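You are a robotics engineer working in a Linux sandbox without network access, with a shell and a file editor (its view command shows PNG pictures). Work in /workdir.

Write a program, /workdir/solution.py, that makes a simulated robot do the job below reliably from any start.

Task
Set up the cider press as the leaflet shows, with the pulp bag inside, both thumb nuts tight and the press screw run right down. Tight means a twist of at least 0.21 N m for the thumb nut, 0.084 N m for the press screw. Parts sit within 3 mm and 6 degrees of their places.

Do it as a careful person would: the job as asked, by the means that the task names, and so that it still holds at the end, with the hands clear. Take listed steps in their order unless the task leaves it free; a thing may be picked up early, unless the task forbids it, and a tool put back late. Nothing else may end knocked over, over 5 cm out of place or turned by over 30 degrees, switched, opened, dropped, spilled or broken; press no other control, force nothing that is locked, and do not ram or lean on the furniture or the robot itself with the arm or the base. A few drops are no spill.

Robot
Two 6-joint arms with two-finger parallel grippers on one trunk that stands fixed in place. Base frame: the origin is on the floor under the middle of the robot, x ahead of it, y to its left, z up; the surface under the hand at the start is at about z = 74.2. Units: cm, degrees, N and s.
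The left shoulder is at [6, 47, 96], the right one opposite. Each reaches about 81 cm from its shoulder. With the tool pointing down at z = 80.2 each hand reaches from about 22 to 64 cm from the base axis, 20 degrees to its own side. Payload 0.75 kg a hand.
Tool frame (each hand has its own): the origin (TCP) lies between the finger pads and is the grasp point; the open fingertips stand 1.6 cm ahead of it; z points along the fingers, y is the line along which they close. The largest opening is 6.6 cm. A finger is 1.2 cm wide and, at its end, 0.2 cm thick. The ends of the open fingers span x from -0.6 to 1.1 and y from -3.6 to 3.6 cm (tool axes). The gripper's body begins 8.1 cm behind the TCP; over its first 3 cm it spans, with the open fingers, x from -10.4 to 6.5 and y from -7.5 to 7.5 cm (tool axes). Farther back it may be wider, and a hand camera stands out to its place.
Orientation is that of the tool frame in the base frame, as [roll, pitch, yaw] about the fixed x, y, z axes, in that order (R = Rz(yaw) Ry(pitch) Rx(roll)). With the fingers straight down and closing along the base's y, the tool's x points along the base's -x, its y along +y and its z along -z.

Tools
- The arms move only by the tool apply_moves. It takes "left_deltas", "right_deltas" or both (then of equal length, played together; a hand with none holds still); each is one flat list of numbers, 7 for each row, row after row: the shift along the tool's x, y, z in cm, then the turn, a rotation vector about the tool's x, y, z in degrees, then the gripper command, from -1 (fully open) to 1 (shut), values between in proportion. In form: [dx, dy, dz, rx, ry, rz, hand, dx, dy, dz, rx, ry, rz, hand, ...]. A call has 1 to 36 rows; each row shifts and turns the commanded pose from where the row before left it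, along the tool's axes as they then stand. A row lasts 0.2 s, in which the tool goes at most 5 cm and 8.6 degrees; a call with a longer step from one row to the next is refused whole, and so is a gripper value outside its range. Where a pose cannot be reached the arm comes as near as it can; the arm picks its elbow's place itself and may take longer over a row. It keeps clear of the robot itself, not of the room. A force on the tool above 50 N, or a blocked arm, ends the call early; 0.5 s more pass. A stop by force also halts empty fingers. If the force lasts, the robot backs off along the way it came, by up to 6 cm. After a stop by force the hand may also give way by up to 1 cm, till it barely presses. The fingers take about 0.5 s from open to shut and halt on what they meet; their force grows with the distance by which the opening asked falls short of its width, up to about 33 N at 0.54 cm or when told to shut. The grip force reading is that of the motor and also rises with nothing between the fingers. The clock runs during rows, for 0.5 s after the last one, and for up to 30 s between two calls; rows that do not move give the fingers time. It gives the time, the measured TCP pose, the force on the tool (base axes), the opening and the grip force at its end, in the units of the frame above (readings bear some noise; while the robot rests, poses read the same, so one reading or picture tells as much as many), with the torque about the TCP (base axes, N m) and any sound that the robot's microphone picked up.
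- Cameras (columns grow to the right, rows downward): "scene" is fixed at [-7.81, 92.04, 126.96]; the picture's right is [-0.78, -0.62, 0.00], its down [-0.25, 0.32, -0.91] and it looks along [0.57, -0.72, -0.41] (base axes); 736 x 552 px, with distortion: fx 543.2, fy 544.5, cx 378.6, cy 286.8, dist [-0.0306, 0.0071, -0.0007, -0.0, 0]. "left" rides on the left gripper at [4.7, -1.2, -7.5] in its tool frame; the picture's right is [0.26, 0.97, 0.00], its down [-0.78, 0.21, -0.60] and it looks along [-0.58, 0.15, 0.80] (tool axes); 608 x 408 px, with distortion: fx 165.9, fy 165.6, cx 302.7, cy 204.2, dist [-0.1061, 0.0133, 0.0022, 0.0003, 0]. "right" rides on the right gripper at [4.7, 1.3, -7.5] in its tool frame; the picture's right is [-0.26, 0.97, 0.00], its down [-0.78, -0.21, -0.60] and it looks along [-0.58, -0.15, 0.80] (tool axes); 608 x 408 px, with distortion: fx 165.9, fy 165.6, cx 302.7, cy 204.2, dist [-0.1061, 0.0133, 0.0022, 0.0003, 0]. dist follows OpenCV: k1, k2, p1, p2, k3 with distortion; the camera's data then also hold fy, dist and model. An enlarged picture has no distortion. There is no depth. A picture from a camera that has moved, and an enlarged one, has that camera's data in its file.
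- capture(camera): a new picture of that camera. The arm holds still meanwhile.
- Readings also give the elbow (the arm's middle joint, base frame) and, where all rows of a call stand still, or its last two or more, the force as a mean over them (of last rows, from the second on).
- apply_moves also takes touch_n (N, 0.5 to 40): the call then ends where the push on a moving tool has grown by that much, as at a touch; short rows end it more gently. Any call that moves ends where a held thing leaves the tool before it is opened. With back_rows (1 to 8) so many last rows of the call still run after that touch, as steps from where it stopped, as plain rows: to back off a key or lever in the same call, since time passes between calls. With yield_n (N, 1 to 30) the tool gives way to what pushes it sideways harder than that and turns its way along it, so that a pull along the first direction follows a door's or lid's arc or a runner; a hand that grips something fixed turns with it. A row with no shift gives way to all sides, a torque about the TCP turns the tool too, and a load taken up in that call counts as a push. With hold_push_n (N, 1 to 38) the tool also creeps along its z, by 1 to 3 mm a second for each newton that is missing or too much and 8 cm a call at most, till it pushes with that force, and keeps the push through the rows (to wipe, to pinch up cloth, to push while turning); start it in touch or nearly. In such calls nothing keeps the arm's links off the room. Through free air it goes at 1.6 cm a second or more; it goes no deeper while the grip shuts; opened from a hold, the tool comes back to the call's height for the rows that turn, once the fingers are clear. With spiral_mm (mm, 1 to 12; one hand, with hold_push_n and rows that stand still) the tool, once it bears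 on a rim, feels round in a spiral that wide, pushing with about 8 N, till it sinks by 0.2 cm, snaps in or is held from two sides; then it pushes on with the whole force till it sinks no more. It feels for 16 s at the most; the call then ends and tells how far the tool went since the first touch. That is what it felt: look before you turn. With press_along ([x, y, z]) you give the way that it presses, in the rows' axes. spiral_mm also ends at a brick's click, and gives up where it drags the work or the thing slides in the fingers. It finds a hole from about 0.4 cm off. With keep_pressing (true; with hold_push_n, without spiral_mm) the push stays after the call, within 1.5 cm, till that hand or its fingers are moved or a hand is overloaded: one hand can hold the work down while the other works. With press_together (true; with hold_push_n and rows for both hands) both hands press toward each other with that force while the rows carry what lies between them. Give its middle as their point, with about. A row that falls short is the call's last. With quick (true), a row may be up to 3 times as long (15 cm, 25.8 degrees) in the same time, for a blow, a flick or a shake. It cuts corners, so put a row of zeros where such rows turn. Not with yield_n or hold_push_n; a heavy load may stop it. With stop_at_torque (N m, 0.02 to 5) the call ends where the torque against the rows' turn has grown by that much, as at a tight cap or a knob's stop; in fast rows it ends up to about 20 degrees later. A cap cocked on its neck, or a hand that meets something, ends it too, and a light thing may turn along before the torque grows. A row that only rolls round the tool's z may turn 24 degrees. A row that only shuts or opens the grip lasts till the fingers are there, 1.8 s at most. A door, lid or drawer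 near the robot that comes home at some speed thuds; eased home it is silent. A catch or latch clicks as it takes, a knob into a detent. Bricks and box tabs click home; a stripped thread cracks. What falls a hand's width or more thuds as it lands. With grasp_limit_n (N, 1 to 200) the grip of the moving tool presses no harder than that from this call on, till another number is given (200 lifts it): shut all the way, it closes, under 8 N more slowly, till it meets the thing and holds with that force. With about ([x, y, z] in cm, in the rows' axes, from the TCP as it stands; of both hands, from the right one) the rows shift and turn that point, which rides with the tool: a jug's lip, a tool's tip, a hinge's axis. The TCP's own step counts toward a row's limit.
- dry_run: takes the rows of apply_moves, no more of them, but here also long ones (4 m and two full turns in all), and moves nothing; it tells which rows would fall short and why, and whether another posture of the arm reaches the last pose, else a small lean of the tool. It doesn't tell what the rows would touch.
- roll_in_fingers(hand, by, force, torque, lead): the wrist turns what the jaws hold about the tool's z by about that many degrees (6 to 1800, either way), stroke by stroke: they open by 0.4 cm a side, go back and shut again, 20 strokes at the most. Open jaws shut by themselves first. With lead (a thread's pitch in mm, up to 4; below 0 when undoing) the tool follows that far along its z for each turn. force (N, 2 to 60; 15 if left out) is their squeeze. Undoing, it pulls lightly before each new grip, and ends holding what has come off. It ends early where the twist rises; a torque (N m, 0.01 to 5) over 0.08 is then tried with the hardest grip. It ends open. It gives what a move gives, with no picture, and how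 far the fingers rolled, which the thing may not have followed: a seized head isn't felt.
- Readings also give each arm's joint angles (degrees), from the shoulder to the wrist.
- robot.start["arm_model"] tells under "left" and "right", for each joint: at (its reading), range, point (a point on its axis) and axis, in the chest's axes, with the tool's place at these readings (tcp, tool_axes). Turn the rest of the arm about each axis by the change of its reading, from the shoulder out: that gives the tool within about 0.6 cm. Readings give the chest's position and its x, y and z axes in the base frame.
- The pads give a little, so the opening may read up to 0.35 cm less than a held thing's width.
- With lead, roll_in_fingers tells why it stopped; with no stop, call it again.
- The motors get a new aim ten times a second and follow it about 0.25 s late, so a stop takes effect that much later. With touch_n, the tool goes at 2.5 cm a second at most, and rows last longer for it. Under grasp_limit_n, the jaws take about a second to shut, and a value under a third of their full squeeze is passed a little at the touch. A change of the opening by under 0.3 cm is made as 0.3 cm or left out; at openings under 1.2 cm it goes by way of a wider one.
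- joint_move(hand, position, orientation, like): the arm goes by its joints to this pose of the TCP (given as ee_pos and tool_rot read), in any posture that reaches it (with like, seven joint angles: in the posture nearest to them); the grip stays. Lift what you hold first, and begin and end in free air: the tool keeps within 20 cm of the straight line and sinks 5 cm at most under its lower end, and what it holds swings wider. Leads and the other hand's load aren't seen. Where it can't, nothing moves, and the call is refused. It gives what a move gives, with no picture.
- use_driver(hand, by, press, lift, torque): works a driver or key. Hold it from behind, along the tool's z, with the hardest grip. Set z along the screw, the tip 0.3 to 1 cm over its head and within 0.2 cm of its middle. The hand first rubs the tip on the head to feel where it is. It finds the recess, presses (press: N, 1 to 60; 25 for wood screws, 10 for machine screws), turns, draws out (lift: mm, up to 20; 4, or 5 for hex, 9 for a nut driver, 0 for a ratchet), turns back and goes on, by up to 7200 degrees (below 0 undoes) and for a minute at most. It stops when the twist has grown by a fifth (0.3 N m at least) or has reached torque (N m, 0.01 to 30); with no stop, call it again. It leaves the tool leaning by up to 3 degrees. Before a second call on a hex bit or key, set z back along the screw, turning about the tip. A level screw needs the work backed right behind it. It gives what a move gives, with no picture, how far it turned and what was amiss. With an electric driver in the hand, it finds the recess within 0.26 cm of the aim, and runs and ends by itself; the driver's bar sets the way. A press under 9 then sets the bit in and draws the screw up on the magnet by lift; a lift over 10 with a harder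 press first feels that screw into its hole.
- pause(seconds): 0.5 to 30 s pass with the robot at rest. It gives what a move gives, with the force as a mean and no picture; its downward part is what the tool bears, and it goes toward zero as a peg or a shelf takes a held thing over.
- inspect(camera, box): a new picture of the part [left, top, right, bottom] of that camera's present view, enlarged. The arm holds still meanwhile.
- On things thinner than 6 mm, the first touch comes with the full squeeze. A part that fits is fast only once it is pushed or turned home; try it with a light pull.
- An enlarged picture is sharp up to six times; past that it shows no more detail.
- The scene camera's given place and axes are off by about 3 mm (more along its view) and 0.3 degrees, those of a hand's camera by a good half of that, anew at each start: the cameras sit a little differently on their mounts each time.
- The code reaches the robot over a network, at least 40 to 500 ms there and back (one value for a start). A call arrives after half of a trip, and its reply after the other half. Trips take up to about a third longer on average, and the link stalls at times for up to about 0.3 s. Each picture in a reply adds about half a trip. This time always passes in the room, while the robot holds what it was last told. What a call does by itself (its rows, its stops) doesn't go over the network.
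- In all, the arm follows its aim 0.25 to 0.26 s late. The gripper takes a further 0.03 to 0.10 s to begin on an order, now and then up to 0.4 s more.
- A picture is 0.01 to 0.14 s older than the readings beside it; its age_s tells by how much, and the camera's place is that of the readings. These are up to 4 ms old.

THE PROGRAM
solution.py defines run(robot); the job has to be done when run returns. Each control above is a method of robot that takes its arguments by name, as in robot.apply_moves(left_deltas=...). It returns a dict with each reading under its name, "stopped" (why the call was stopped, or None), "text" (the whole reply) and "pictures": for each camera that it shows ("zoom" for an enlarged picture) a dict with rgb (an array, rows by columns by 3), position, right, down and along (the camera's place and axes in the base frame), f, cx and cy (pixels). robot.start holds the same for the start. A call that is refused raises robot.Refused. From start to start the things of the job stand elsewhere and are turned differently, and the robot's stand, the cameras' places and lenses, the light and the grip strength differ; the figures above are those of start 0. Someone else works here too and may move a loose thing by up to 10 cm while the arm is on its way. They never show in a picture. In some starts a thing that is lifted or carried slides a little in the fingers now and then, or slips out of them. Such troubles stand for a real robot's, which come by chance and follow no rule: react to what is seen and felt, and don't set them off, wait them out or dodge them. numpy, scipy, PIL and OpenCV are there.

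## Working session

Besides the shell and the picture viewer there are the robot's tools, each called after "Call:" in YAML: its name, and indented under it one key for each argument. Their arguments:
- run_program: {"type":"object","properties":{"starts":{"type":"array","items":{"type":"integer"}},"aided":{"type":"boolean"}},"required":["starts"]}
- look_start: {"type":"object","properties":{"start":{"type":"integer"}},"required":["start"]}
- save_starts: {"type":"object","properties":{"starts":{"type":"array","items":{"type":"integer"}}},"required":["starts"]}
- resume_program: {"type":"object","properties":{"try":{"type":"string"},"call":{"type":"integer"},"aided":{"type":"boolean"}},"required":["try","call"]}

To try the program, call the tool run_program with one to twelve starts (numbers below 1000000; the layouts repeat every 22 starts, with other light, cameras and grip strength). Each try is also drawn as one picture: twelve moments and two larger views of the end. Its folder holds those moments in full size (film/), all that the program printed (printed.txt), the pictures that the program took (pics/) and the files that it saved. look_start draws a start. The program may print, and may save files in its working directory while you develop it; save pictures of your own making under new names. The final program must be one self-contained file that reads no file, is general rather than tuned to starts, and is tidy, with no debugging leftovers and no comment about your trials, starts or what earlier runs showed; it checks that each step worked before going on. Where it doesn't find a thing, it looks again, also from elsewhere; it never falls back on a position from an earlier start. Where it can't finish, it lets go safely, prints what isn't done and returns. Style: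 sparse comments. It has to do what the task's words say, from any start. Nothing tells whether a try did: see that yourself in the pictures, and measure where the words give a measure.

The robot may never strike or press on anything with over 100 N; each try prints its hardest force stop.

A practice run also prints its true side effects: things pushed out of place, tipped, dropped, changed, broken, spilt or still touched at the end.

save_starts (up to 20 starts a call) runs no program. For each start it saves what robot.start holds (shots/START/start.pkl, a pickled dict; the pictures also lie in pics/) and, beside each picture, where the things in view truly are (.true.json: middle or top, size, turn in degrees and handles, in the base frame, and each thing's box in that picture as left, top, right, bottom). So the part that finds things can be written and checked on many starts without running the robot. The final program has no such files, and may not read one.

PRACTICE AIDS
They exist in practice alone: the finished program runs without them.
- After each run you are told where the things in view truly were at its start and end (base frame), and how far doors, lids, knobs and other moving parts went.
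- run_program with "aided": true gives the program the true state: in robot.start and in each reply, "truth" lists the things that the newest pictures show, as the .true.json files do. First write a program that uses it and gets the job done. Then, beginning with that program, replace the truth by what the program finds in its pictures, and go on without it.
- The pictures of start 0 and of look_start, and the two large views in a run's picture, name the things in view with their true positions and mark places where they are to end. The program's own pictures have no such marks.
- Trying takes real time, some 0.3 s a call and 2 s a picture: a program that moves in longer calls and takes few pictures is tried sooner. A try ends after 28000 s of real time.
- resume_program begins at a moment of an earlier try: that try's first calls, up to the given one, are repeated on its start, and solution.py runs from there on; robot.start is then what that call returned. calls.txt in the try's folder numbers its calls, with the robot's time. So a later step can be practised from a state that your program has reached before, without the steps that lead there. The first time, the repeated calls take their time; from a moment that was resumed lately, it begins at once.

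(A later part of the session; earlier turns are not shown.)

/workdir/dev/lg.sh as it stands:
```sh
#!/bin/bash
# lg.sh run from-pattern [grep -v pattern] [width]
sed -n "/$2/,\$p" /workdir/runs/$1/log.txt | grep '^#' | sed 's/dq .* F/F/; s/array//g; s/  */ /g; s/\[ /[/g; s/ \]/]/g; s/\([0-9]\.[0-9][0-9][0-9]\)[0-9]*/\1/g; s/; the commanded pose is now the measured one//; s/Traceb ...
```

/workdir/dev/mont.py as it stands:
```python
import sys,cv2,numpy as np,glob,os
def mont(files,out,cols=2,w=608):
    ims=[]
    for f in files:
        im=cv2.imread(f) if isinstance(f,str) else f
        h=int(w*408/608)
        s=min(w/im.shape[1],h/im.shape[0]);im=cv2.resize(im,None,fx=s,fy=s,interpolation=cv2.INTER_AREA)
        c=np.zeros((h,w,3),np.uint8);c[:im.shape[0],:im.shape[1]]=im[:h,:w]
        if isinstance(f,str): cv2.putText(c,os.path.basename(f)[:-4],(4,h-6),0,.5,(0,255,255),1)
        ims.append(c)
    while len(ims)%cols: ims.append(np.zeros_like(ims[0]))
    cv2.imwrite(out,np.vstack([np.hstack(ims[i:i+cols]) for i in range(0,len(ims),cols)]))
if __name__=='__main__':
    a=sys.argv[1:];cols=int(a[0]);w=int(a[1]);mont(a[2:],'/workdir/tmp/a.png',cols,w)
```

View /workdir/tmp/a.png

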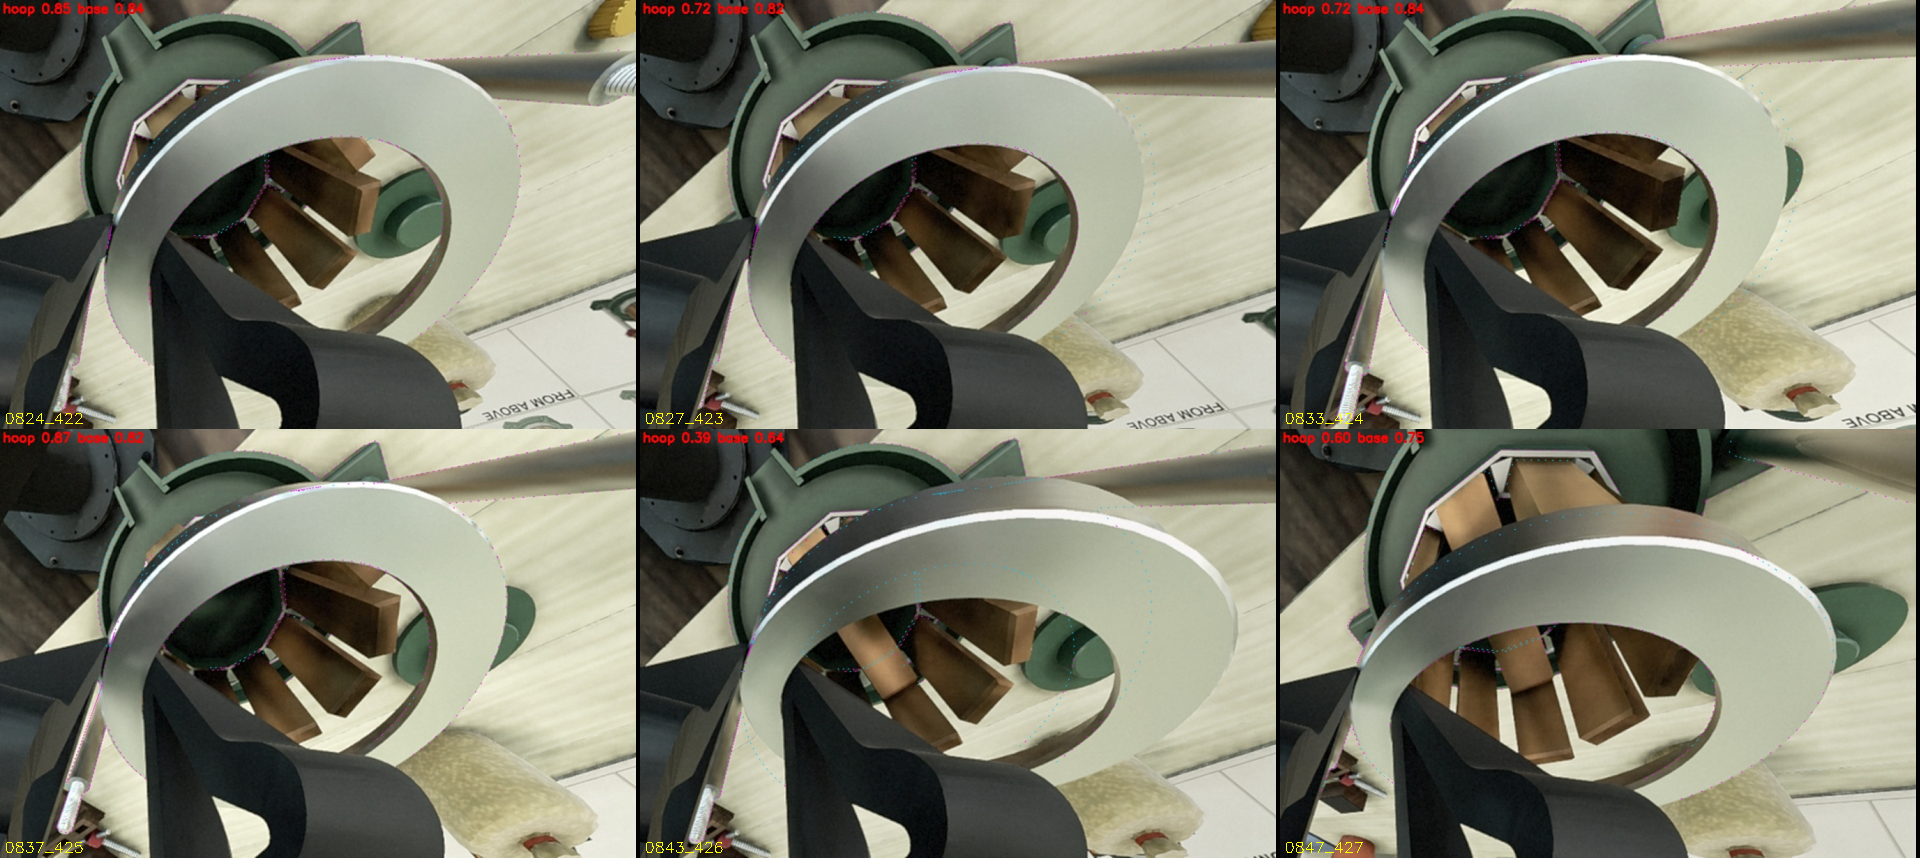

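```bash
cd /workdir; bash dev/lg.sh 048_start139 '^#821 ' 'close_in\|trial\|score\|guesses' 175 | sed '/^#858/q' | sed 's/ base .*//'; ls runs/048_start139/ob | grep -E "^08[2-5].*jpg" | tr '\n' ' '; python3 dev/mont.py 3 640 $(ls runs/048_start139/ob/08{2,3,4}*_[0-9]*.jpg | head -6)
```

```text
#821 t1540 grip hoop 1.51 1.589
#822 t1542 mv l 6 [50.84 35.11 79.34] err [-0.12 0.19 -0.32] F [0. -0. -4.] 
#822 t1542 goal hoop -1.386
#823 t1549 mv l 28 [28.06 7.34 91.84] err [-0.26 0.16 -0.38] F [0. 0. -0.] 
#824 t1549 ob 422 l f268 hoop 0.85 [0.04 0.11 0.28 0.47 -1.44 -0.63] TE[0.18 -0.08 -0.06] tilt 2/2
#825 t1551 mv l 3 [28.45 7.47 91.36] err [0.09 0.37 -0.42] F [-2. 3. -2.] 
#826 t1552 mv l 3 [28.54 7.08 91.2] err [0.19 -0.02 0.01] F [-2. 3. -2.] 
#827 t1552 ob 423 l f256 hoop 0.72 [0.06 0.06 0.15 0.63 -1.26 -0.06] TE[0.18 -0.01 0.07] tilt 0/2
#828 t1552 follow_slide 0.739 TE[0.18 -0.02 0.07] tilt 0/2
#828 t1552 slid hoop 0.723 0.739 [0.02 0.07 -0.14 -1.55 -0.07 -6.32]
#829 t1568 mv l 5 [28.05 7.6 90.94] err [0.04 -0. -0.16] F [2. -3. -2.] 
#830 t1570 mv l 3 [28.01 7.7 90.57] err [-0.01 0.1 0.08] F [-0. -0. -1.] 
#831 t1572 mv l 6 [28.15 7.58 89.72] err [0.14 -0.02 0.44] F [0. 0. 4.] 
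#831 t1572 lower hoop 0 0.347 0.732 [-0.14 0.02 -0.01 0.31 0.08 -0.43] [0.2 0.4 4.5]
#832 t1573 mv l 4 [28.07 7.64 90.94] err [0.06 0.04 -0.25] F [0. -1. -4.] 
#833 t1573 ob 424 l f259 hoop 0.72 [0.03 0.08 -0.12 1.15 -2.1 0.99] TE[0.24 0. 0.03] tilt 1/2
#834 t1573 follow_slide 0.837 TE[0.33 -0.13 -0.05] tilt 1/4
#834 t1573 slid hoop 0.718 0.837 [-0.05 0.15 0.2 -3.29 -1.57 0.8]
#835 t1590 mv l 4 [28.16 7.59 92.47] err [0.08 0.04 0.15] F [-3. 4. -3.] 
#836 t1591 mv l 3 [28.15 7.46 91.86] err [0.08 -0.09 0.15] F [-0. -1. -1.] 
#837 t1591 ob 425 l f261 hoop 0.87 [-0.11 0.03 -0.12 0.27 2.39 -1.56] TE[0.22 -0.03 -0.2] tilt 3/3
#838 t1593 mv l 4 [28.03 7.36 91.74] err [-0.12 -0.05 0.18] F [2. -2. 0.] 
#839 t1595 mv l 4 [28.04 7.46 90.87] err [-0.11 0.04 -0.1] F [-0. 0. 0.] 
#840 t1596 mv l 2 [28.19 7.39 90.9] err [0.03 -0.03 -0.06] F [-2. 3. -2.] 
#841 t1598 mv l 5 [28.4 7.36 90.09] err [0.25 -0.05 0.34] F [-0. 0. 4.] 
#841 t1598 lower hoop 1 0.284 0.732 [-0.25 0.05 0.03 0.3 0.57 -0.04] [-0.2 0. 3.9]
#842 t1600 mv l 5 [28.25 7.51 91.54] err [0.09 0.09 -0.13] F [-0. -0. -4.] 
#843 t1600 ob 426 l f264 hoop 0.39 [0. 0. 0. 0. -0. -0.] TE[0.22 -0.07 -0.58] tilt 19/0
#844 t1600 follow_slide 0.743 TE[0.22 -0.06 -0.09] tilt 19/19
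#844 t1600 slid hoop 0.388 0.743 [0.29 0.03 -0.54 -4.08 18.66 2.96]
#845 t1620 mv l 9 [28.49 7.64 92.25] err [0.12 0.04 0.01] F [2. -4. -2.] 
#846 t1622 mv l 3 [28.4 7.6 91.59] err [0.03 -0.01 -0.05] F [0. 0. -2.] 
#847 t1622 ob 427 l f258 hoop 0.60 [0.01 -0.04 0.04 -0.48 -0.14 0.01] TE[0.25 -0.09 -0.02] tilt 0/1
#848 t1622 follow_slide 0.725 TE[0.21 -0.08 -0.04] tilt 0/0
#848 t1622 slid hoop 0.604 0.725 [-0.01 -0.05 -0.03 0.72 0.38 0.98]
#849 t1639 mv l 3 [28.43 7.45 91.44] err [-0.03 -0.05 -0.04] F [1. -1. -0.] 
#850 t1640 mv l 3 [28.42 7.59 90.89] err [-0.05 0.09 0.02] F [0. 0. -0.] 
#851 t1641 mv l 1 [28.44 7.41 90.84] err [-0.03 -0.09 -0.04] F [-1. 1. -1.] 
#852 t1642 mv l 1 [28.29 7.6 90.77] err [-0.17 0.09 -0.11] F [-2. 2. -2.] 
#853 t1643 mv l 2 [28.48 7.53 90.84] err [0.01 0.02 -0.03] F [-1. 0. -2.] 
#854 t1645 mv l 5 [28.55 7.49 89.84] err [0.09 -0.02 0.18] F [-0. -0. 3.] 
#854 t1645 lower hoop 2 0.106 0.732 [-0.25 0.02 0.01 0.25 0.29 -0.02] [-0.3 -0.3 2.7]
#854 t1645 seated hoop 0.106 [-0.25 0.02 0.01 0.25 0.29 -0.02] [-0.3 -0.3 2.7]
#856 t1648 mv l 6 [29.16 7.88 93.97] err [-0.02 -0.01 0.19] F [-1. -1. -3.] 
#857 t1650 mv l 6 [34.43 10.46 104.23] err [0.16 0.07 -0.07] F [-1. 2. -0.] 
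#858 t1650 ob 428 l f318 hoop 0.94 [0.77 -0. 0.51 2.22 3.62 0.01] TE[0.08 -0.13 -0.29] tilt 3/4
0824_422.jpg 0827_423.jpg 0828_slide.jpg 0833_424.jpg 0834_slide.jpg 0837_425.jpg 0843_426.jpg 0844_slide.jpg 0847_427.jpg 0848_slide.jpg 0858_428.jpg 
```

View /workdir/tmp/a.png

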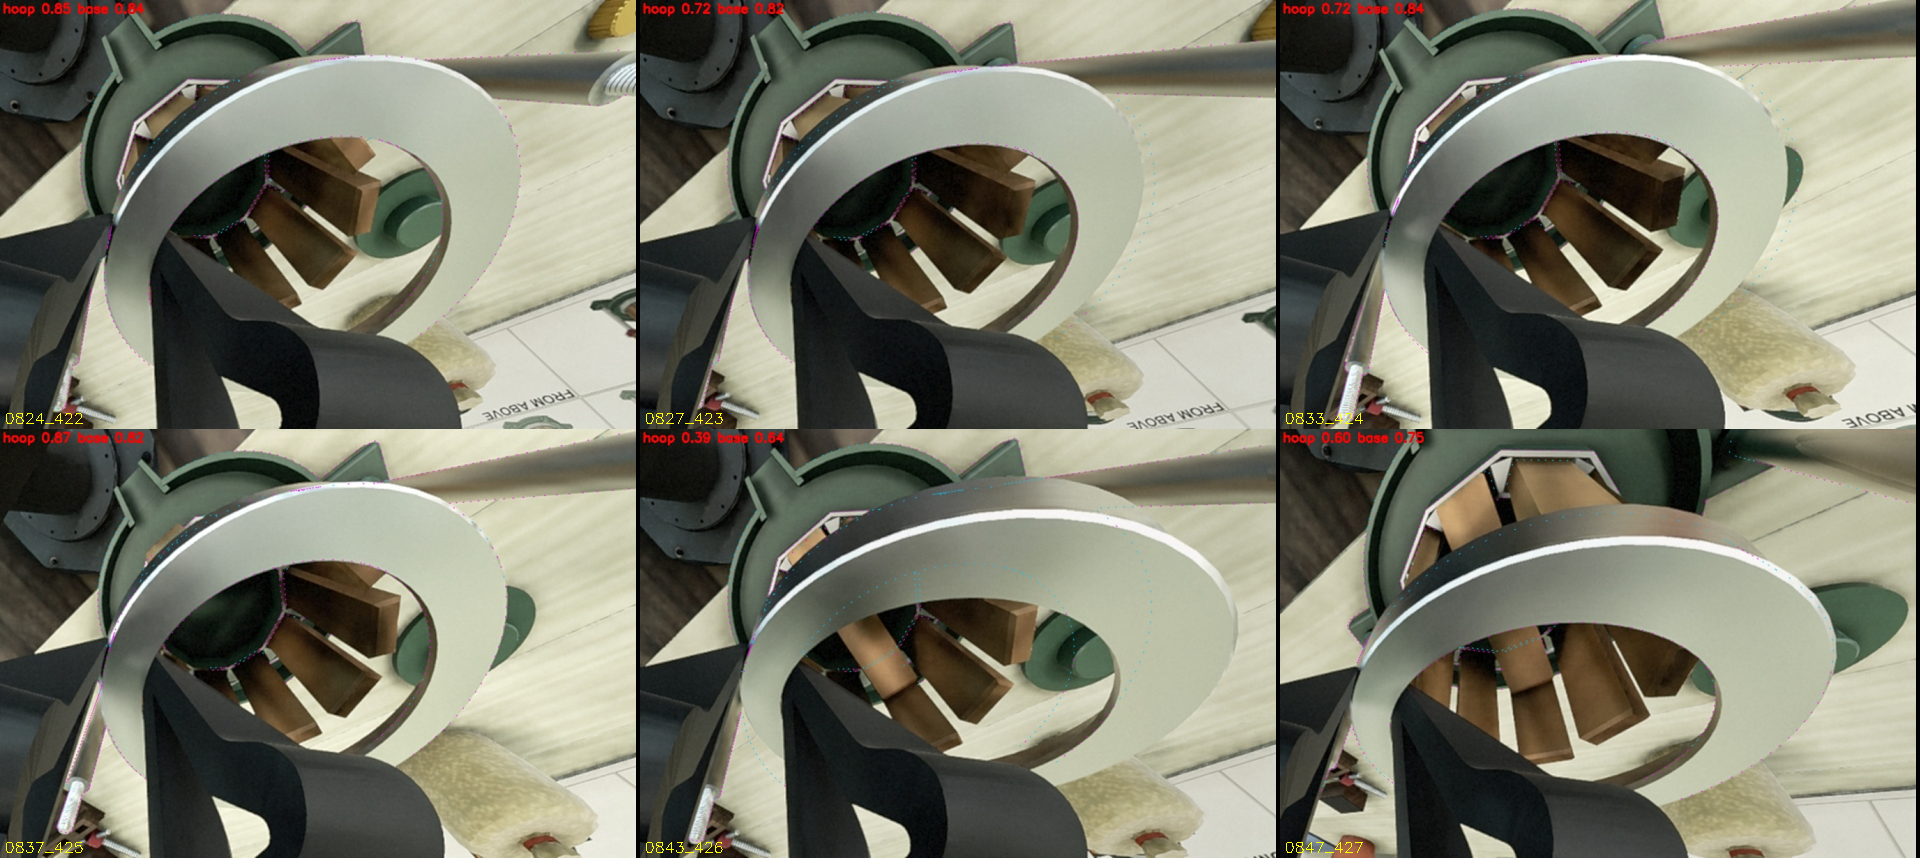

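```bash
cd /workdir; ls; wc -l src/*.py; df -h . | tail -1; ls runs | tail -14
```

```text
bak
dev
pics
runs
shots
solution.py
src
start0
tmp
   109 src/a_geom.py
   115 src/b_solid.py
   164 src/c_view.py
   135 src/d_parts.py
   205 src/e_belief.py
   294 src/f_arm.py
   194 src/g_find.py
   360 src/h_bench.py
   696 src/i_hands.py
   351 src/j_job.py
  2623 total
/dev/vda        252G   47G   35G  58% /
047_start134
047_start135
048_start136
048_start137
048_start138
048_start139
048_start140
048_start141
048_start142
048_start143
048_start144
048_start145
048_start147
048_start148
```

```bash
cd /workdir; cat src/i_hands.py
```

```text
class Grip:
    """A hold on a part: the point between the pads, how far ahead of the TCP it lies, and the hand's axes.

    The hand may come with a lean and a skew, which the part takes on about the pivot as the pads shut."""

    def __init__(self, point, width, tilt=0.0, ahead=0.0, way=0.0, play=1.8, lie=np.eye(3), lean=0.0, skew=0.0,
                 favour=0.0, pivot=(0, 0, 0)):
        self.point, self.width, self.ahead, self.play = point, width, ahead, play
        self.axes, pivot = lie.T @ downward(point, tilt, way)[:3, :3], shift(*pivot) @ shift(z=ahead)
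        self.lean = pivot @ frame(turn([lean, 0, 0] + skew * downward(point, tilt)[2, :3])) @ inv(pivot)
        self.cost = tilt / 25 + abs(lean) / 3 + abs(skew) / 10 - favour
        self.cant = norm(turn_of(self.lean[:3, :3]))

    def hold(self, scale):
        return frame(self.axes, np.multiply(self.point, scale)) @ shift(z=-self.ahead)

    def pose(self, scale):
        return self.hold(scale) @ self.lean

    def opening(self, scale):
        return min(self.width * scale + self.play, 6.6)


def way_back(T):
    """The way in which a hand at T best comes off what is between its pads."""
    return -T[:3, 2] if T[2, 2] > -0.52 else unit(UP - T[:3, 1] * T[2, 1])


def low_grip(y, floor, width, tilt):
    """A grip whose fingertips just clear the floor."""
    return Grip((0, y, floor + 0.25 + 0.6 * np.cos(tilt * RAD) + np.sin(tilt * RAD)), width, tilt, 1.05)


def cross_grips(rest, points, axis, width, tilts=(0, 15, 30, 45, 56), favour=0.0):
    """Grips from above across a limb, along this axis, of a part that rests thus."""
    return [Grip(at(inv(rest), [x, y, max(z, low_grip(0, 0, 0, tilt).point[2])]), width, tilt, 1.05,
                 heading(rest[:3, axis]) + way, 1.3 + abs(skew) / 12, rest[:3, :3], skew=skew, favour=favour)
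            for x, y, z in at(rest, points) for tilt in tilts for way in (0, 180) for skew in about(28 * (tilt > 40), 28)]


TILTS = (0, 15, 30)
# The grips by which the left hand fits each part, and all those by which a hand can take it.
GRIPS = {"stave": [Grip((0, 0, STAVE_LENGTH - 0.3), 0.96, 15, way=180, play=2.0)],
         "hoop": [low_grip(y, 0.75, 1.65, tilt) for tilt in TILTS for y in (-5.6, 5.6)],
         "bag": [Grip((0, 0, 11 + tilt / 500), 1.9, tilt, 1.05) for tilt in (*TILTS, 42, 52)],
         "plate": [low_grip(0, 0.85, 4.4, tilt) for tilt in TILTS],
         "beam": [low_grip(0, 0, 2.92, tilt) for tilt in TILTS]
         + [Grip((0, 0, 1.15), 2.92, ahead=1.05, play=1.2, lean=lean) for lean in (-11, 11)],
         "nut": [low_grip(0, 0.15, 2.9, 0)],
         "screw": [Grip((0, 0, 0), 2.68, ahead=0.8)]}
HANDLES = {"stave": GRIPS["stave"] + [Grip((0, 0, STAVE_LENGTH - 6.5), 0.96, 62, play=2.0, favour=6)]
           + [Grip((0, 0, STAVE_LENGTH - 0.9), width, tilt, 1.05, way, 1.3, favour=-1.5)
              for width, way in ((0.96, 0), (2.5, 90)) for tilt in (-18, 0, 18)]
           + [grip for rest, width in zip(RESTS["stave"], (2.5, 0.96))
              for grip in cross_grips(rest, [(0, 0, z) for z in (4.5, 2.6, 1.0)], 2, width)],
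           "hoop": GRIPS["hoop"] + cross_grips(RESTS["hoop"][1], [(0, 6.33, 0.6)], 0, 0.25, TILTS),
           "bag": GRIPS["bag"],
           "plate": GRIPS["plate"] + [low_grip(0, 0.85, 4.4, 45)]
           + [Grip((-3.3, 0, 0.39), 0.77, 90, 1.05, 0, 6, turn([90 * k, 0, 0]), 24 * k, pivot=(0, -2.4 * k, 4.3)) for k in (-1, 1)],
           "beam": GRIPS["beam"] + [grip for rest, width in zip(RESTS["beam"], (2.92, 1.5, 2.92))
                                    for grip in cross_grips(rest, [(-7, 0, 0.75), (7, 0, 0.75)], 0, width, (25, 45))],
           "nut": [low_grip(0, 0, 2.9, tilt) for tilt in (*TILTS, 40, 52)],
           "screw": [grip for spin in (-7, 7) for x, z in ((-3.1, 0), (3.1, 0), (0, -3.4), (0, -4.8), (0, -6), (0, -7.5))
                     for grip in cross_grips(lying(85, 0, spin, 1.34), [(x, 0, z)], *((0, 0.8) if x else (2, 1.22)),
                                             favour=-(x ** 2 + (z + 2.5) ** 2) / 8)]}
# Where the pads can meet on each part: the middle and half sizes of a box, the turn of their line from y, and the width.
PINCHES = {"stave": [((0, 0, 3), (1, 0, 2.7), (0, 0, 0), 0.96), ((0, 0, 3), (0, 0.45, 2.7), (0, 0, 90), 2.5)],
           "hoop": [((0, 5.6, 1.6), 0, (0, 0, 0), 1.65), ((0, 6.33, 0.4), 0, (0, 0, 0), 0.25), ((6, 0, 0.93), 0, (90, 0, 0), 1.86)],
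           "bag": [((0, 0, 10.7), (0.2, 0, 0.4), (0, 0, 0), 1.9)],
           "plate": [((0, 0, 2), (0.3, 0, 0.6), (0, 0, 0), 4.4), ((3.3, 0, 0.39), (0.6, 0, 0), (90, 0, 0), 0.77)],
           "beam": [((6.5, 0, 0.75), (5, 0, 0.6), (0, 0, 0), 2.92), ((7, 0, 0.75), (4.5, 1.1, 0), (90, 0, 0), 1.5)],
           "nut": [((0, 0, 0.68), (0.2, 0, 0.65), (0, 0, 0), 2.9), ((0, 0, 0.68), (1.1, 0, 0), (90, 0, 0), 1.35)],
           "screw": [pinch for a in range(0, 180, 15) for pinch in (((0, 0, -5.2), (0, 0, 2.8), (0, 0, a), 1.22),
                                                                    ((3.1, 0, 0), (0.7, 0, 0), (a, 0, 0), 0.8))]}
# For a held part: the share of its edges that shows if it has not slid, and how it may swing and spin between the pads.
SLIDES = {"stave": (0.62, about(48, 6), [0]), "hoop": (0.75, about(32, 4), about(5, 5)), "bag": (0.62, about(40, 8), about(8, 8)),
          "plate": (0.62, about(40, 8), [0]), "beam": (0.88, about(40, 4), [0]), "nut": (0.62, about(40, 8), [0]),
          "screw": (0.62, about(144, 8), about(32, 16))}


def pinch_grip(pinch, u):
    """The grip at a pinch that is given by seven numbers between -1 and 1."""
    middle, half, lie, width = pinch
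    tilt, lean, skew = 200 * u[3], 28 * u[4] ** 3, 28 * u[5] ** 3
    grip = Grip(middle + half * u[:3], width, tilt, 1.05, 180 * (u[6] > 0), 1.1 + np.hypot(lean, skew) / 14, turn(lie), lean, skew)
    grip.cost = (grip.cant / 15) ** 2
    return grip


class Hands(Bench):
    def best_turn(self, arm, part, T, G, opening, rise=3.0, ignore=(), roll=None, step=0):
        """Merit of the best of the part's like turns at T, for a hand that holds it at G, and that turn."""
        best = (-1000, -1000, np.eye(4))
        ignore = [part, *ignore] + [self.bag] * (part is self.plate and self.bag.parent is self.base)
        for like in part.likes(step):
            E = T @ like @ G
            if E[2, 2] < -0.25:
                merit = self.merit(arm, E, ignore, opening) + min(arm.spare(moved(E, rise * UP)) - 5, 0)
                merit -= 0 if roll is None else abs(arm.joints_for(E)[5] - roll) / 3
                best = max(best, (merit - part.heavy * arm.strain(E), merit, like), key=lambda choice: choice[0])
        return best[1:]

    def rate(self, arm, part, T, grip):
        return self.best_turn(arm, part, T, grip.pose(self.scale), grip.opening(self.scale), ignore=self.belief.arms)[0]

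    def rate_held(self, arm, part, T, grip, rise=3.0):
        return self.best_turn(arm, part, T, grip.hold(self.scale), grip.width + 0.8, rise, self.belief.arms)[0]

    def plan_grip(self, arm, part, grips, goal=None, rise=3.0):
        """The best grip for taking the part from where it is and setting it at the goal, and the merit of taking it."""
        best = (-np.inf, -np.inf, None)
        for grip in sorted(grips, key=lambda grip: grip.cost):
            if best[0] > -1.5 - grip.cost:
                break
            G = grip.pose(self.scale)
            merit, like = self.best_turn(arm, part, part.pose(), G, grip.opening(self.scale), ignore=self.belief.arms)
            score = merit - grip.cost + 3 * min(merit + 5, 0) - part.heavy * arm.strain(part.pose() @ like @ G)
            if goal is not None and score > best[0]:
                score += self.rate_held(arm, part, goal, grip, rise)
            best = max(best, (score, merit, grip), key=lambda choice: choice[0])
        return best[1:]

    def close_in(self, arm, T, point=(0, 0, 0), tolerance=0.1, way=UP):
        """Comes down to T in shrinking steps, until the point of the hand is over its place."""
        miss = np.inf
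        for k in range(7):
            stopped = arm.glide(T if k else moved(T, 0.6 * way), 1.0 if k else 1.5) or ""
            before, miss = miss, at(T, point) - at(arm.pose(), point)
            log("close_in", miss, gap(arm.pose(), T)[3:])
            if "force" in stopped or k > 1 and norm(miss) > 1 and norm(miss - before) < 0.3:
                raise Trouble(f"the {arm.side} hand met something")
            if k and (norm(miss - 0.7 * way * (miss @ way)) < tolerance or arm.force @ way > 22 and norm(miss) < 0.7):
                break

    def shut_on(self, arm, part, width, cant=0):
        arm.fingers(0)
        log("grip", part.name, arm.opening, width * self.scale)
        if not -0.65 < arm.opening - width * self.scale < (0.6 if part is self.bag else 0.35) + cant / 30:
            raise Trouble(f"the {arm.side} hand missed the {part.name}")
        arm.held = min(arm.opening, width * self.scale)

    def attach(self, arm, part, grip):
        """Shuts the hand on the part, which the pads centre."""
        self.shut_on(arm, part, grip.width, grip.cant)
        G, arm.ahead = grip.hold(self.scale), grip.ahead
        slip, across = gap(G, inv(part.pose()) @ arm.pose() @ inv(grip.lean)), G[:3, 1]
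        slip = np.r_[slip[:3] - across * (slip[:3] @ across), across * (slip[3:] @ across)]
        part.put(arm, inv(nudge(G, slip)), IN_HAND)

    def sight(self, arm, part, doubt=NUDGED, marks=()):
        """Checks from where the hand is that the part, and what carries it, is still there."""
        parts = [part, *marks] + [part.parent] * isinstance(part.parent, Part)
        parts[-1].doubt(doubt * [1, 1, 1, 1, 1, parts[-1].period > 0])
        shares = self.belief.observe(arm, arm.picture(part.body(), 20), parts, 0.45)
        if shares[part] < 0.45:
            lost = parts[-1] if shares[parts[-1]] < 0.45 else part
            lost.known = False
            raise Trouble(f"the {lost.name} is not where it was")

    def approach(self, arm, part, grip):
        """From where the open hand best comes to this grip."""
        T, hold = part.pose() @ grip.pose(self.scale), part.pose() @ grip.hold(self.scale)

        def clear(way):
            sweep = [gap(T, arm.within(moved(T, k * way)))[:3] for k in (0.7, 1.5, 3, 5)]
            return min(self.clearance(arm, T, (), grip.opening(self.scale), sweep), 0.3)

        return max([way_back(T if T[2, 2] > -0.52 else hold), way_back(T), -T[:3, 2], UP], key=clear)

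    def pick(self, arm, part, grip):
        G, opening = grip.pose(self.scale), grip.opening(self.scale)
        merit, like = self.best_turn(arm, part, part.pose(), G, opening)
        if merit < -12:
            raise Trouble(f"the {arm.side} hand cannot get at the {part.name}")
        stray = part.parent is None and (part is self.screw or not part.resting(part.start))
        part.relabel(like)
        arm.grip, way = 1 - opening / 3.3, self.approach(arm, part, grip)
        log("pick", arm.side, part.name, np.round(grip.point, 2), "tilt", angle((part.pose() @ G)[:3, 2], -UP), "cant", grip.cant, "cost", grip.cost, merit)
        posture = arm.joints_for(part.pose() @ G)
        on_table = part.parent is None and part.body()[:, 2].min() < self.table + 1.2
        try:
            for back in [5 * way + 7 * UP] * (part.parent is self.rack and arm is self.right) + [5 * way]:
                self.travel(arm, arm.within(moved(part.pose() @ G, back)), posture)
                self.sight(arm, part, STRAYED if stray else NUDGED)
            self.close_in(arm, moved(part.pose() @ G, 2.2 * way), tolerance=0.2, way=way)
            self.sight(arm, part, JOGGED)
            self.close_in(arm, part.pose() @ G, (0, 0, 1), 0.12, way)
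            if arm.off(part.pose() @ G) > 0.7:
                raise Trouble(f"the {arm.side} hand does not get down to the {part.name}")
            self.attach(arm, part, grip)
        except Trouble:
            grip.cost += 1.5 * (part in self.belief.known)
            self.misses += 1
            raise
        self.misses = 0
        for reach in (49 if part.heavy else np.inf, 45, 38):
            if on_table:
                self.draw_in(arm, reach)
            way = self.way_up(arm, arm.pose()) if on_table else UP
            lift = next((k for k in (3.5, 7, 10) if self.clearance(arm, moved(arm.pose(), k * way)) > 0.3), 13)
            T = arm.within(moved(arm.pose(), lift * way))
            arm.glide(T, 1.2)
            if not on_table or (T - arm.pose())[2, 3] < 1.6:
                break

    def draw_in(self, arm, reach):
        """Slides the load to within this reach of the shoulder, which cannot raise much at full stretch."""
        T, home = moved(arm.pose(), 0.8 * UP), flat(arm.shoulder - arm.pose()[:3, 3])
        steps = [k * bearing(heading(home) + a) for a in about(60, 15) for k in (3, 6, 9, 12, 15)] * int(norm(home) > reach + 2)
        free = [d for d in steps if arm.spare(moved(T, d)) > 3 and self.clearance(arm, T, sweep=np.linspace(0, d, 8)[1:]) > 0.6]
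        if free:
            arm.glide(moved(T, 0.6 * UP), 1.0, free=False)
            arm.glide(moved(T, 0.6 * UP + min(free, key=lambda d: max(norm(home - d), reach) + 0.05 * norm(d))), 2.0)

    def let_go(self, arm, part, parent, sigma):
        ground = shift(z=self.table) if parent is None else parent.pose()
        part.put(parent, inv(ground) @ part.pose(), sigma)
        if arm.force[2] > 15:
            arm.relax()
        arm.fingers(arm.opening + 0.8)
        arm.glide(arm.within(moved(arm.pose(), 4 * way_back(arm.pose()))), 1.5)

    def follow_slide(self, arm, part, marks):
        """Fits a held part from each pose that it may have swung to between the pads; gives the best fit's share of edges."""
        def fit(E, doubt=SLID):
            belief.x, belief.P = x.copy(), P.copy()
            part.put(holder, E, doubt)
            share = belief.observe(arm, view, [part, *marks])[part]
            size = len(belief.trace(arm, view, [part]).get(part, ()))
            rating = (share + 3 * belief.closeness(arm, view, part) + sight.likeness(arm, [part])) * size / (size + 30)
            return rating + haze.score(moved(part.pose(), -self.table * UP)), share, belief.x, belief.P, E, part.local()

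        belief, holder, T, pivot = self.belief, part.parent, part.local(), shift(z=part.parent.ahead)
        limb = T[:3, 0 if abs((inv(T) @ pivot)[0, 3]) > 1.5 else 2] if part is self.screw else np.eye(3)[0]
        poses = [pivot @ frame(turn([0, a, 0]) @ turn(b * limb)) @ inv(pivot) @ T for a, b in product(*SLIDES[part.name][1:])]
        view, part.known = arm.picture(np.concatenate([part.body(holder.pose() @ E) for E in poses]), 30), False
        sight, part.known = Sight(arm, view), True
        haze, x, P = Silhouettes(part, [sight]), belief.x, belief.P
        fits = [fit(T, SLID / 2)]
        for _ in range(3):
            fits = sorted([*fits, *map(fit, poses)], key=lambda found: -found[0])
            poses = [found[-1] for found in fits[:3]]
< truncated lines 245-453 >
...elf, part, rest, movers, most):
        """Poses from which the part comes to this rest, with who can hold it so: the rest itself, then tipped ones."""
        yield rest, {arm: [grip for grip in grips if self.steepest(part, rest, grip)[2, 2] < -0.34] for arm, grips in movers.items()}
        ways = []
        for arm, grips in movers.items():
            for grip, tilt in product(grips, (63, 50)):
                E = self.steepest(part, rest, grip)
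                tip = max(angle(E[:3, 2], -UP) - tilt, 0)
                R = frame(turn(tip * unit(np.cross(UP, E[:3, 2]))))
                low = part.body(R @ rest)[:, 2].min()
                drop = max(low - at(R @ E, arm.shape(grip.width * self.scale + 0.8))[:, 2].min() + 0.1, 0)
                if 0 < tip + 15 * drop < most:
                    ways.append((tip + 15 * drop + 5 * grip.cant / 15, (arm, tilt), moved(R @ rest, (drop - low) * UP), {arm: [grip]}))
        ways.sort(key=lambda way: way[0])
        for k, (_, kind, lie, able) in enumerate(ways):
            if all(kind != way[1] for way in ways[:k]):
                yield lie, able

    def spot_for(self, part, user, wanted, barred=np.inf, movers=None, most=0):
        """An arm and its grips to lay the part on a free place from which the user takes it by a wanted grip, and that place."""
        movers = movers or {arm: self.usable(arm, part) for arm in (user, self.other(user))}
        for rest in part.rests()[:None if most else 1]:
            takes = [grip for grip in wanted if (self.steepest(part, rest, grip) @ grip.lean)[2, 2] < -0.4]
            for lie, able in self.ways_down(part, rest, movers, most) if takes else ():
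                reach = max(angle(self.steepest(part, rest, grip)[:3, 2], -UP) for grip in takes) / 4
                for T in self.places(part, lie, user, reach, barred) if any(able.values()) else ():
                    goal = moved(T, self.table * UP)
                    for arm, grips in able.items():
                        if (any(self.rate_held(arm, part, goal @ lie, grip) > -4.5 for grip in grips)
                                and any(self.rate(user, part, goal @ rest, grip) > -4.5 for grip in takes)):
                            return arm, part, T @ lie, grips
        return None

    def better_spot(self, part, movers):
        """A move that brings the part nearer to the left hand's grip on it, or at least into the open."""
        aims = [(self.left, GRIPS[part.name], 45), (self.right, self.passing(part), 45)]
        aims += [(arm, self.handles(part), most) for most in (45, 100) for arm in self.belief.arms[::-1 if part is self.screw else 1]]
        for user, wanted, most in aims if any(movers.values()) else ():
            move = self.spot_for(part, user, wanted, movers=movers, most=most)
            if move:
                return move
        return None

    def shift_part(self, arm, part, spot, grips):
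        self.park(self.other(arm))
        if part.parent is not arm:
            self.pick(arm, part, self.plan_grip(arm, part, grips, moved(spot, self.table * UP))[1])
        self.set_down(arm, part, spot)

    def pusher(self, part, way):
        """The better arm and its pose, a little too high, with the shut fingers squarely behind the part; or None."""
        middle = part.body().mean(0)
        line = flat(middle) + min(part.body()[:, 2].min() + 1.5, middle[2]) * UP - np.outer(np.arange(16, 0, -0.1), way)
        tip = next((p for p in line if part.distance([p]) < 1.1), line[0])
        poses = [downward(tip + 0.4 * UP, tilt, heading(way) + a) @ shift(-0.2, 0, -1.65)
                 for tilt in (0, 25, 45) for a in (90, 270, 0, 180) if part.distance([tip + 0.6 * way]) < 0.62]
        choices = [(self.merit(arm, T, self.belief.arms, 0) - T[2, 2], arm, T) for arm in self.belief.arms for T in poses]
        merit, *choice = max(choices, key=lambda choice: choice[0], default=[-np.inf])
        return choice if merit > -6 else None

    def plan_push(self, part):
        """An arm, its pose behind the part and the shortest free slide that brings the part to where a hand can grip it."""
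        body, others, grips = part.body() + 0.3 * UP, [p for p in self.belief.known if p is not part], self.handles(part)
        along, wedged = heading(np.linalg.eigh(np.cov(body.T))[1][:, -1]), min(0, *(p.distance(body) for p in others))
        ways = [(way, *start) for way in map(bearing, along + np.arange(0, 360, 15)) if (start := self.pusher(part, way))]
        edge, middle = self.inland(), body.mean(0)
        for k in range(1, 21):
            ways = [(way, arm, T) for way, arm, T in ways if edge[cells(middle + k * way)] >= min(4, edge[cells(middle)])
                    and min(p.distance(body + k * way) for p in others) > wedged - 0.25
                    and self.merit(arm, moved(T, (k + 1) * way), [part, *self.belief.arms], 0) > -8]
            for way, arm, T in ways if k % 2 == 0 else ():
                if any(self.rate(arm, part, moved(part.pose(), k * way + 0.2 * UP), grip) > -5 for grip in grips):
                    return arm, moved(T, -0.35 * UP), (k + 1.3) * way
        return None

    def push(self, part):
        """Slides a part out of a tight place with the shut fingers; tells whether there was a way."""
        plan, self.misses = part.parent is None and self.plan_push(part), 0
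        log("push", part.name, plan and plan[2])
        if plan:
            arm, T, slide = plan
            self.park(self.other(arm))
            arm.fingers(0)
            self.travel(arm, arm.within(moved(T, 4 * UP)))
            self.close_in(arm, moved(T, 2 * UP), tolerance=0.2)
            self.close_in(arm, T, (0, 0, 1.65), 0.12)
            arm.glide(moved(T, slide), 0.5, free=False, touch_n=18)
            part.put(None, moved(part.local(), slide), ANYHOW)
            part.known = False
            arm.glide(arm.within(moved(arm.pose(), 5 * UP - unit(slide))), 1.5)
        return bool(plan)

    def fetch(self, part, goal, rise=3.0):
        """Gets the part into the left hand: at once, from the right hand, or after laying it in a better place."""
        left, right, wanted = self.left, self.right, GRIPS[part.name]
        for _ in range(8):
            if not part.known:
                self.find_again(part)
            if part.parent is left:
                return
            if part.parent is right:
                self.hand_over(part)
                continue
            arm, (merit, grip) = left, self.plan_grip(left, part, wanted, goal, rise)
            passing = self.passing(part) if merit < -5.5 else []
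            other = self.plan_grip(right, part, passing)
            if other[0] > merit:
                arm, (merit, grip) = right, other
            if merit < -5.5 and self.misses > 1 and self.push(part):
                continue
            move = merit < -5.5 and (self.better_spot(part, {a: self.usable(a, part) for a in (left, right)})
                                     or self.better_spot(part, {a: self.improvised(a, part) for a in (left, right)}))
            log("fetch", part.name, arm.side, merit, bool(move))
            if move:
                self.shift_part(*move)
            elif merit > -12:
                self.park(self.other(arm), 16 if arm is right and part.point()[1] < -12 else 35)
                self.pick(arm, part, grip)
            elif not self.push(part):
                break
        raise Trouble(f"no hand can get at the {part.name}")

    def towed(self, hitch, way):
        """The base's poses, centimetre by centimetre, while its ring is drawn along a line at this bearing."""
        front, back = (flat(self.base.point(*r * bearing(hitch))) for r in (RING, -RING))
        for _ in range(36):
            along = unit(front - back) * RING * self.scale
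            yield frame(rz(heading(along) - hitch), front - along + self.table * UP)
            front, back = front + bearing(way), front - 2 * along

    def ring_hold(self, T, hitch, flip, tilt):
        """The left hand on the ring of a base at T, leaning as far as its reach demands."""
        tip = at(T, (RING * bearing(hitch) + 3.0 * UP) * self.scale)
        for lean in range(0, 36, 2):
            R = turn(lean * bearing(heading(tip - self.left.shoulder) - 90)) @ T[:3, :3]
            E = frame(R, tip) @ downward((0, 0, 0), tilt, hitch + flip) @ shift(z=-1.65)
            if self.left.spare(moved(E, 3 * UP)) > 6:
                break
        return E

    def tows(self, lack):
        """Ways to draw the base until nothing lacks, the cheapest first, with the parts that must make way."""
        costs = {self.plate: 1.5, self.hoop: 2, self.beam: 2, self.bag: 2, **dict.fromkeys(self.nuts, 1)}
        things = [p for p in self.aboard(None) if p is not self.base]
        home, now, found = heading(self.left.shoulder - self.base.point()), distances(self.base.body()), []
        for hitch in (-126, -90, -54, 54, 90, 126):
            facing = heading(self.base.pose()[:3, 0]) + hitch
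            for way in facing + np.arange(-50, 51, 10) if abs(wrap(facing - home)) < 75 else ():
                track = list(self.towed(hitch, way))
                end = next((k for k, T in enumerate(track) if lack(T) < -0.8), None)
                if not end:
                    continue
                swept = np.concatenate([self.base.body(T) for T in track[1:end + 1]])
                lane = distances(swept)
                blockers = [p for p in things if lane[cells(p.body())].min() < min(2.2, now[cells(p.body())].min())]
                cost = end / 15 + abs(way - facing) / 40 + 0.3 * max(15 - self.inland()[cells(track[end][:3, 3])], 0)
                if self.top[cells(swept[swept[:, 2] < self.table + 1])].mean() > 0.995 and all(p in costs for p in blockers):
                    found += [(cost + sum(costs[p] for p in moving), hitch, track[:end + 1], moving, swept)
                              for moving in (blockers, blockers + [self.bag])[:1 + (self.bag in set(things) - set(blockers))]]
        return sorted(found, key=lambda tow: tow[0])

    def plan_tow(self, lack, tilts):
        left, base = self.left, self.base
        aboard = [base, self.right] + self.aboard(base)
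        for _, hitch, track, blockers, swept in self.tows(lack):
            choices = []
            for hold in product([hitch], (-90, 90), tilts):
                poses = [self.ring_hold(T, *hold) for T in track[::3] + track[-1:]]
                own = min(base.distance(at(E, BODY_CLOUD), T) for E, T in zip(poses, track[::3] + track[-1:]))
                choices.append((min(self.merit(left, E, aboard + blockers, 3.2) for E in poses) + 20 * min(own - 1.2, 0),
                                hold, np.concatenate([at(E, BODY_CLOUD) for E in poses])))
            merit, hold, hand = max(choices, key=lambda choice: choice[0])
            if merit < -5:
                continue
            moves, places = [], {part: part.start for part in blockers}
            for part in sorted(blockers, key=lambda p: -np.ptp(p.points[:, :2])):
                barred = np.r_[swept, hand[hand[:, 2] < part.body()[:, 2].max() + 2.5], right_of(0)]
                move = self.spot_for(part, left, GRIPS[part.name], distances(barred))
                if move is None:
                    break
                moves.append(move)
                part.start = move[2]
            for part, start in places.items():
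                part.start = start
            if len(moves) == len(blockers):
                return hold, track, moves
        return None

    def draw(self, hold, track):
        """Draws the base along the track by its ring, with the force that it turns out to need; heaving lessens that."""
        left, base = self.left, self.base
        poses = [self.ring_hold(T, *hold) for T in track]
        way, pull, press, done = unit(flat(gap(poses[0], poses[-1]))), 18.0, 4.0, 0
        for end in (*range(1, len(poses) - 1, 2), len(poses) - 1):
            force = pull * way - (press - self.heave + 0.5 * pull * np.tan(angle(poses[end][:3, 2], -UP) * RAD)) * UP
            stopped = left.follow([left.pulling(E, force) for E in poses[done:end + 1]], free=False)
            lag, rise = gap(left.pose(), poses[end])[:3] @ np.c_[way, -UP]
            log("towed", end, pull, lag, left.force, left.opening, gap(left.pose(), poses[end])[2:], self.heave)
            self.heave = np.clip(self.heave + 0.5 * (55 if stopped else norm(flat(left.force))) - 17, 0, 24)
            pull, press, done = np.clip(pull + 12 * lag, 0, 42), np.clip(press + 8 * rise, 0, 16), end
            if stopped or lag > 3:
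                break
        base.put(None, moved(track[done], -self.table * UP), [1.5, 1.5, 0.1, 0.2, 0.2, 5])
        left.relax()
        return track[:done + 1]

    def tow(self, lack):
        """Draws the base toward the left arm until lack(its pose) is gone."""
        left, base = self.left, self.base
        for _ in range(12):
            plans = (self.plan_tow(lambda T: lack(T) - share * lack(base.pose()), tilts)
                     for tilts in ((0,), (-15, 15)) for share in (0, 0.6))
            plan = lack(base.pose()) > 0.5 and next(filter(None, plans), None)
            if not plan:
                break
            hold, track, moves = plan
            log("tow", hold, len(track), track[-1][:3, 3], [(m[0].side, m[1].name, m[2][:2, 3]) for m in moves])
            for move in moves:
                self.shift_part(*move)
            self.park(self.right)
            left.fingers(3.2)
            self.travel(left, self.viewpoint(left, base))
            self.sight(left, base)
            if norm(base.point() - track[0][:3, 3]) > 1.5:
                continue
            self.travel(left, moved(self.ring_hold(base.pose(), *hold), 3.5 * UP))
            self.sight(left, base)
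            self.close_in(left, moved(self.ring_hold(base.pose(), *hold), 2.3 * UP), tolerance=0.2)
            self.close_in(left, self.ring_hold(base.pose(), *hold), tolerance=0.25)
            left.fingers(0)
            log("rim", left.opening)
            track = self.draw(hold, track)
            left.fingers(3.2)
            left.glide(left.within(moved(left.pose(), 4 * UP)), 1.5)
            left.glide(left.within(moved(left.pose(), 15 * UP)))
            self.travel(left, self.viewpoint(left, base))
            hitch = base.sized(shift(*RING * bearing(hold[0])))
            guesses = [gap(track[-1], T @ hitch @ frame(rz(a)) @ inv(hitch)) for T in track[::-3] for a in about(24, 8)]
            self.belief.best_fit(left, left.picture(np.r_[base.body(), base.body(track[0])], 10), [base], base.slot, guesses)
            if not self.confirm(left, base, standing(base.pose())):
                self.find_again(base)
            log("base at", base.point(), heading(base.pose()[:3, 0]), heading(track[-1][:3, 0]), lack(base.pose()))
        if lack(base.pose()) > 2:
            raise Trouble("the base does not come within reach")
```

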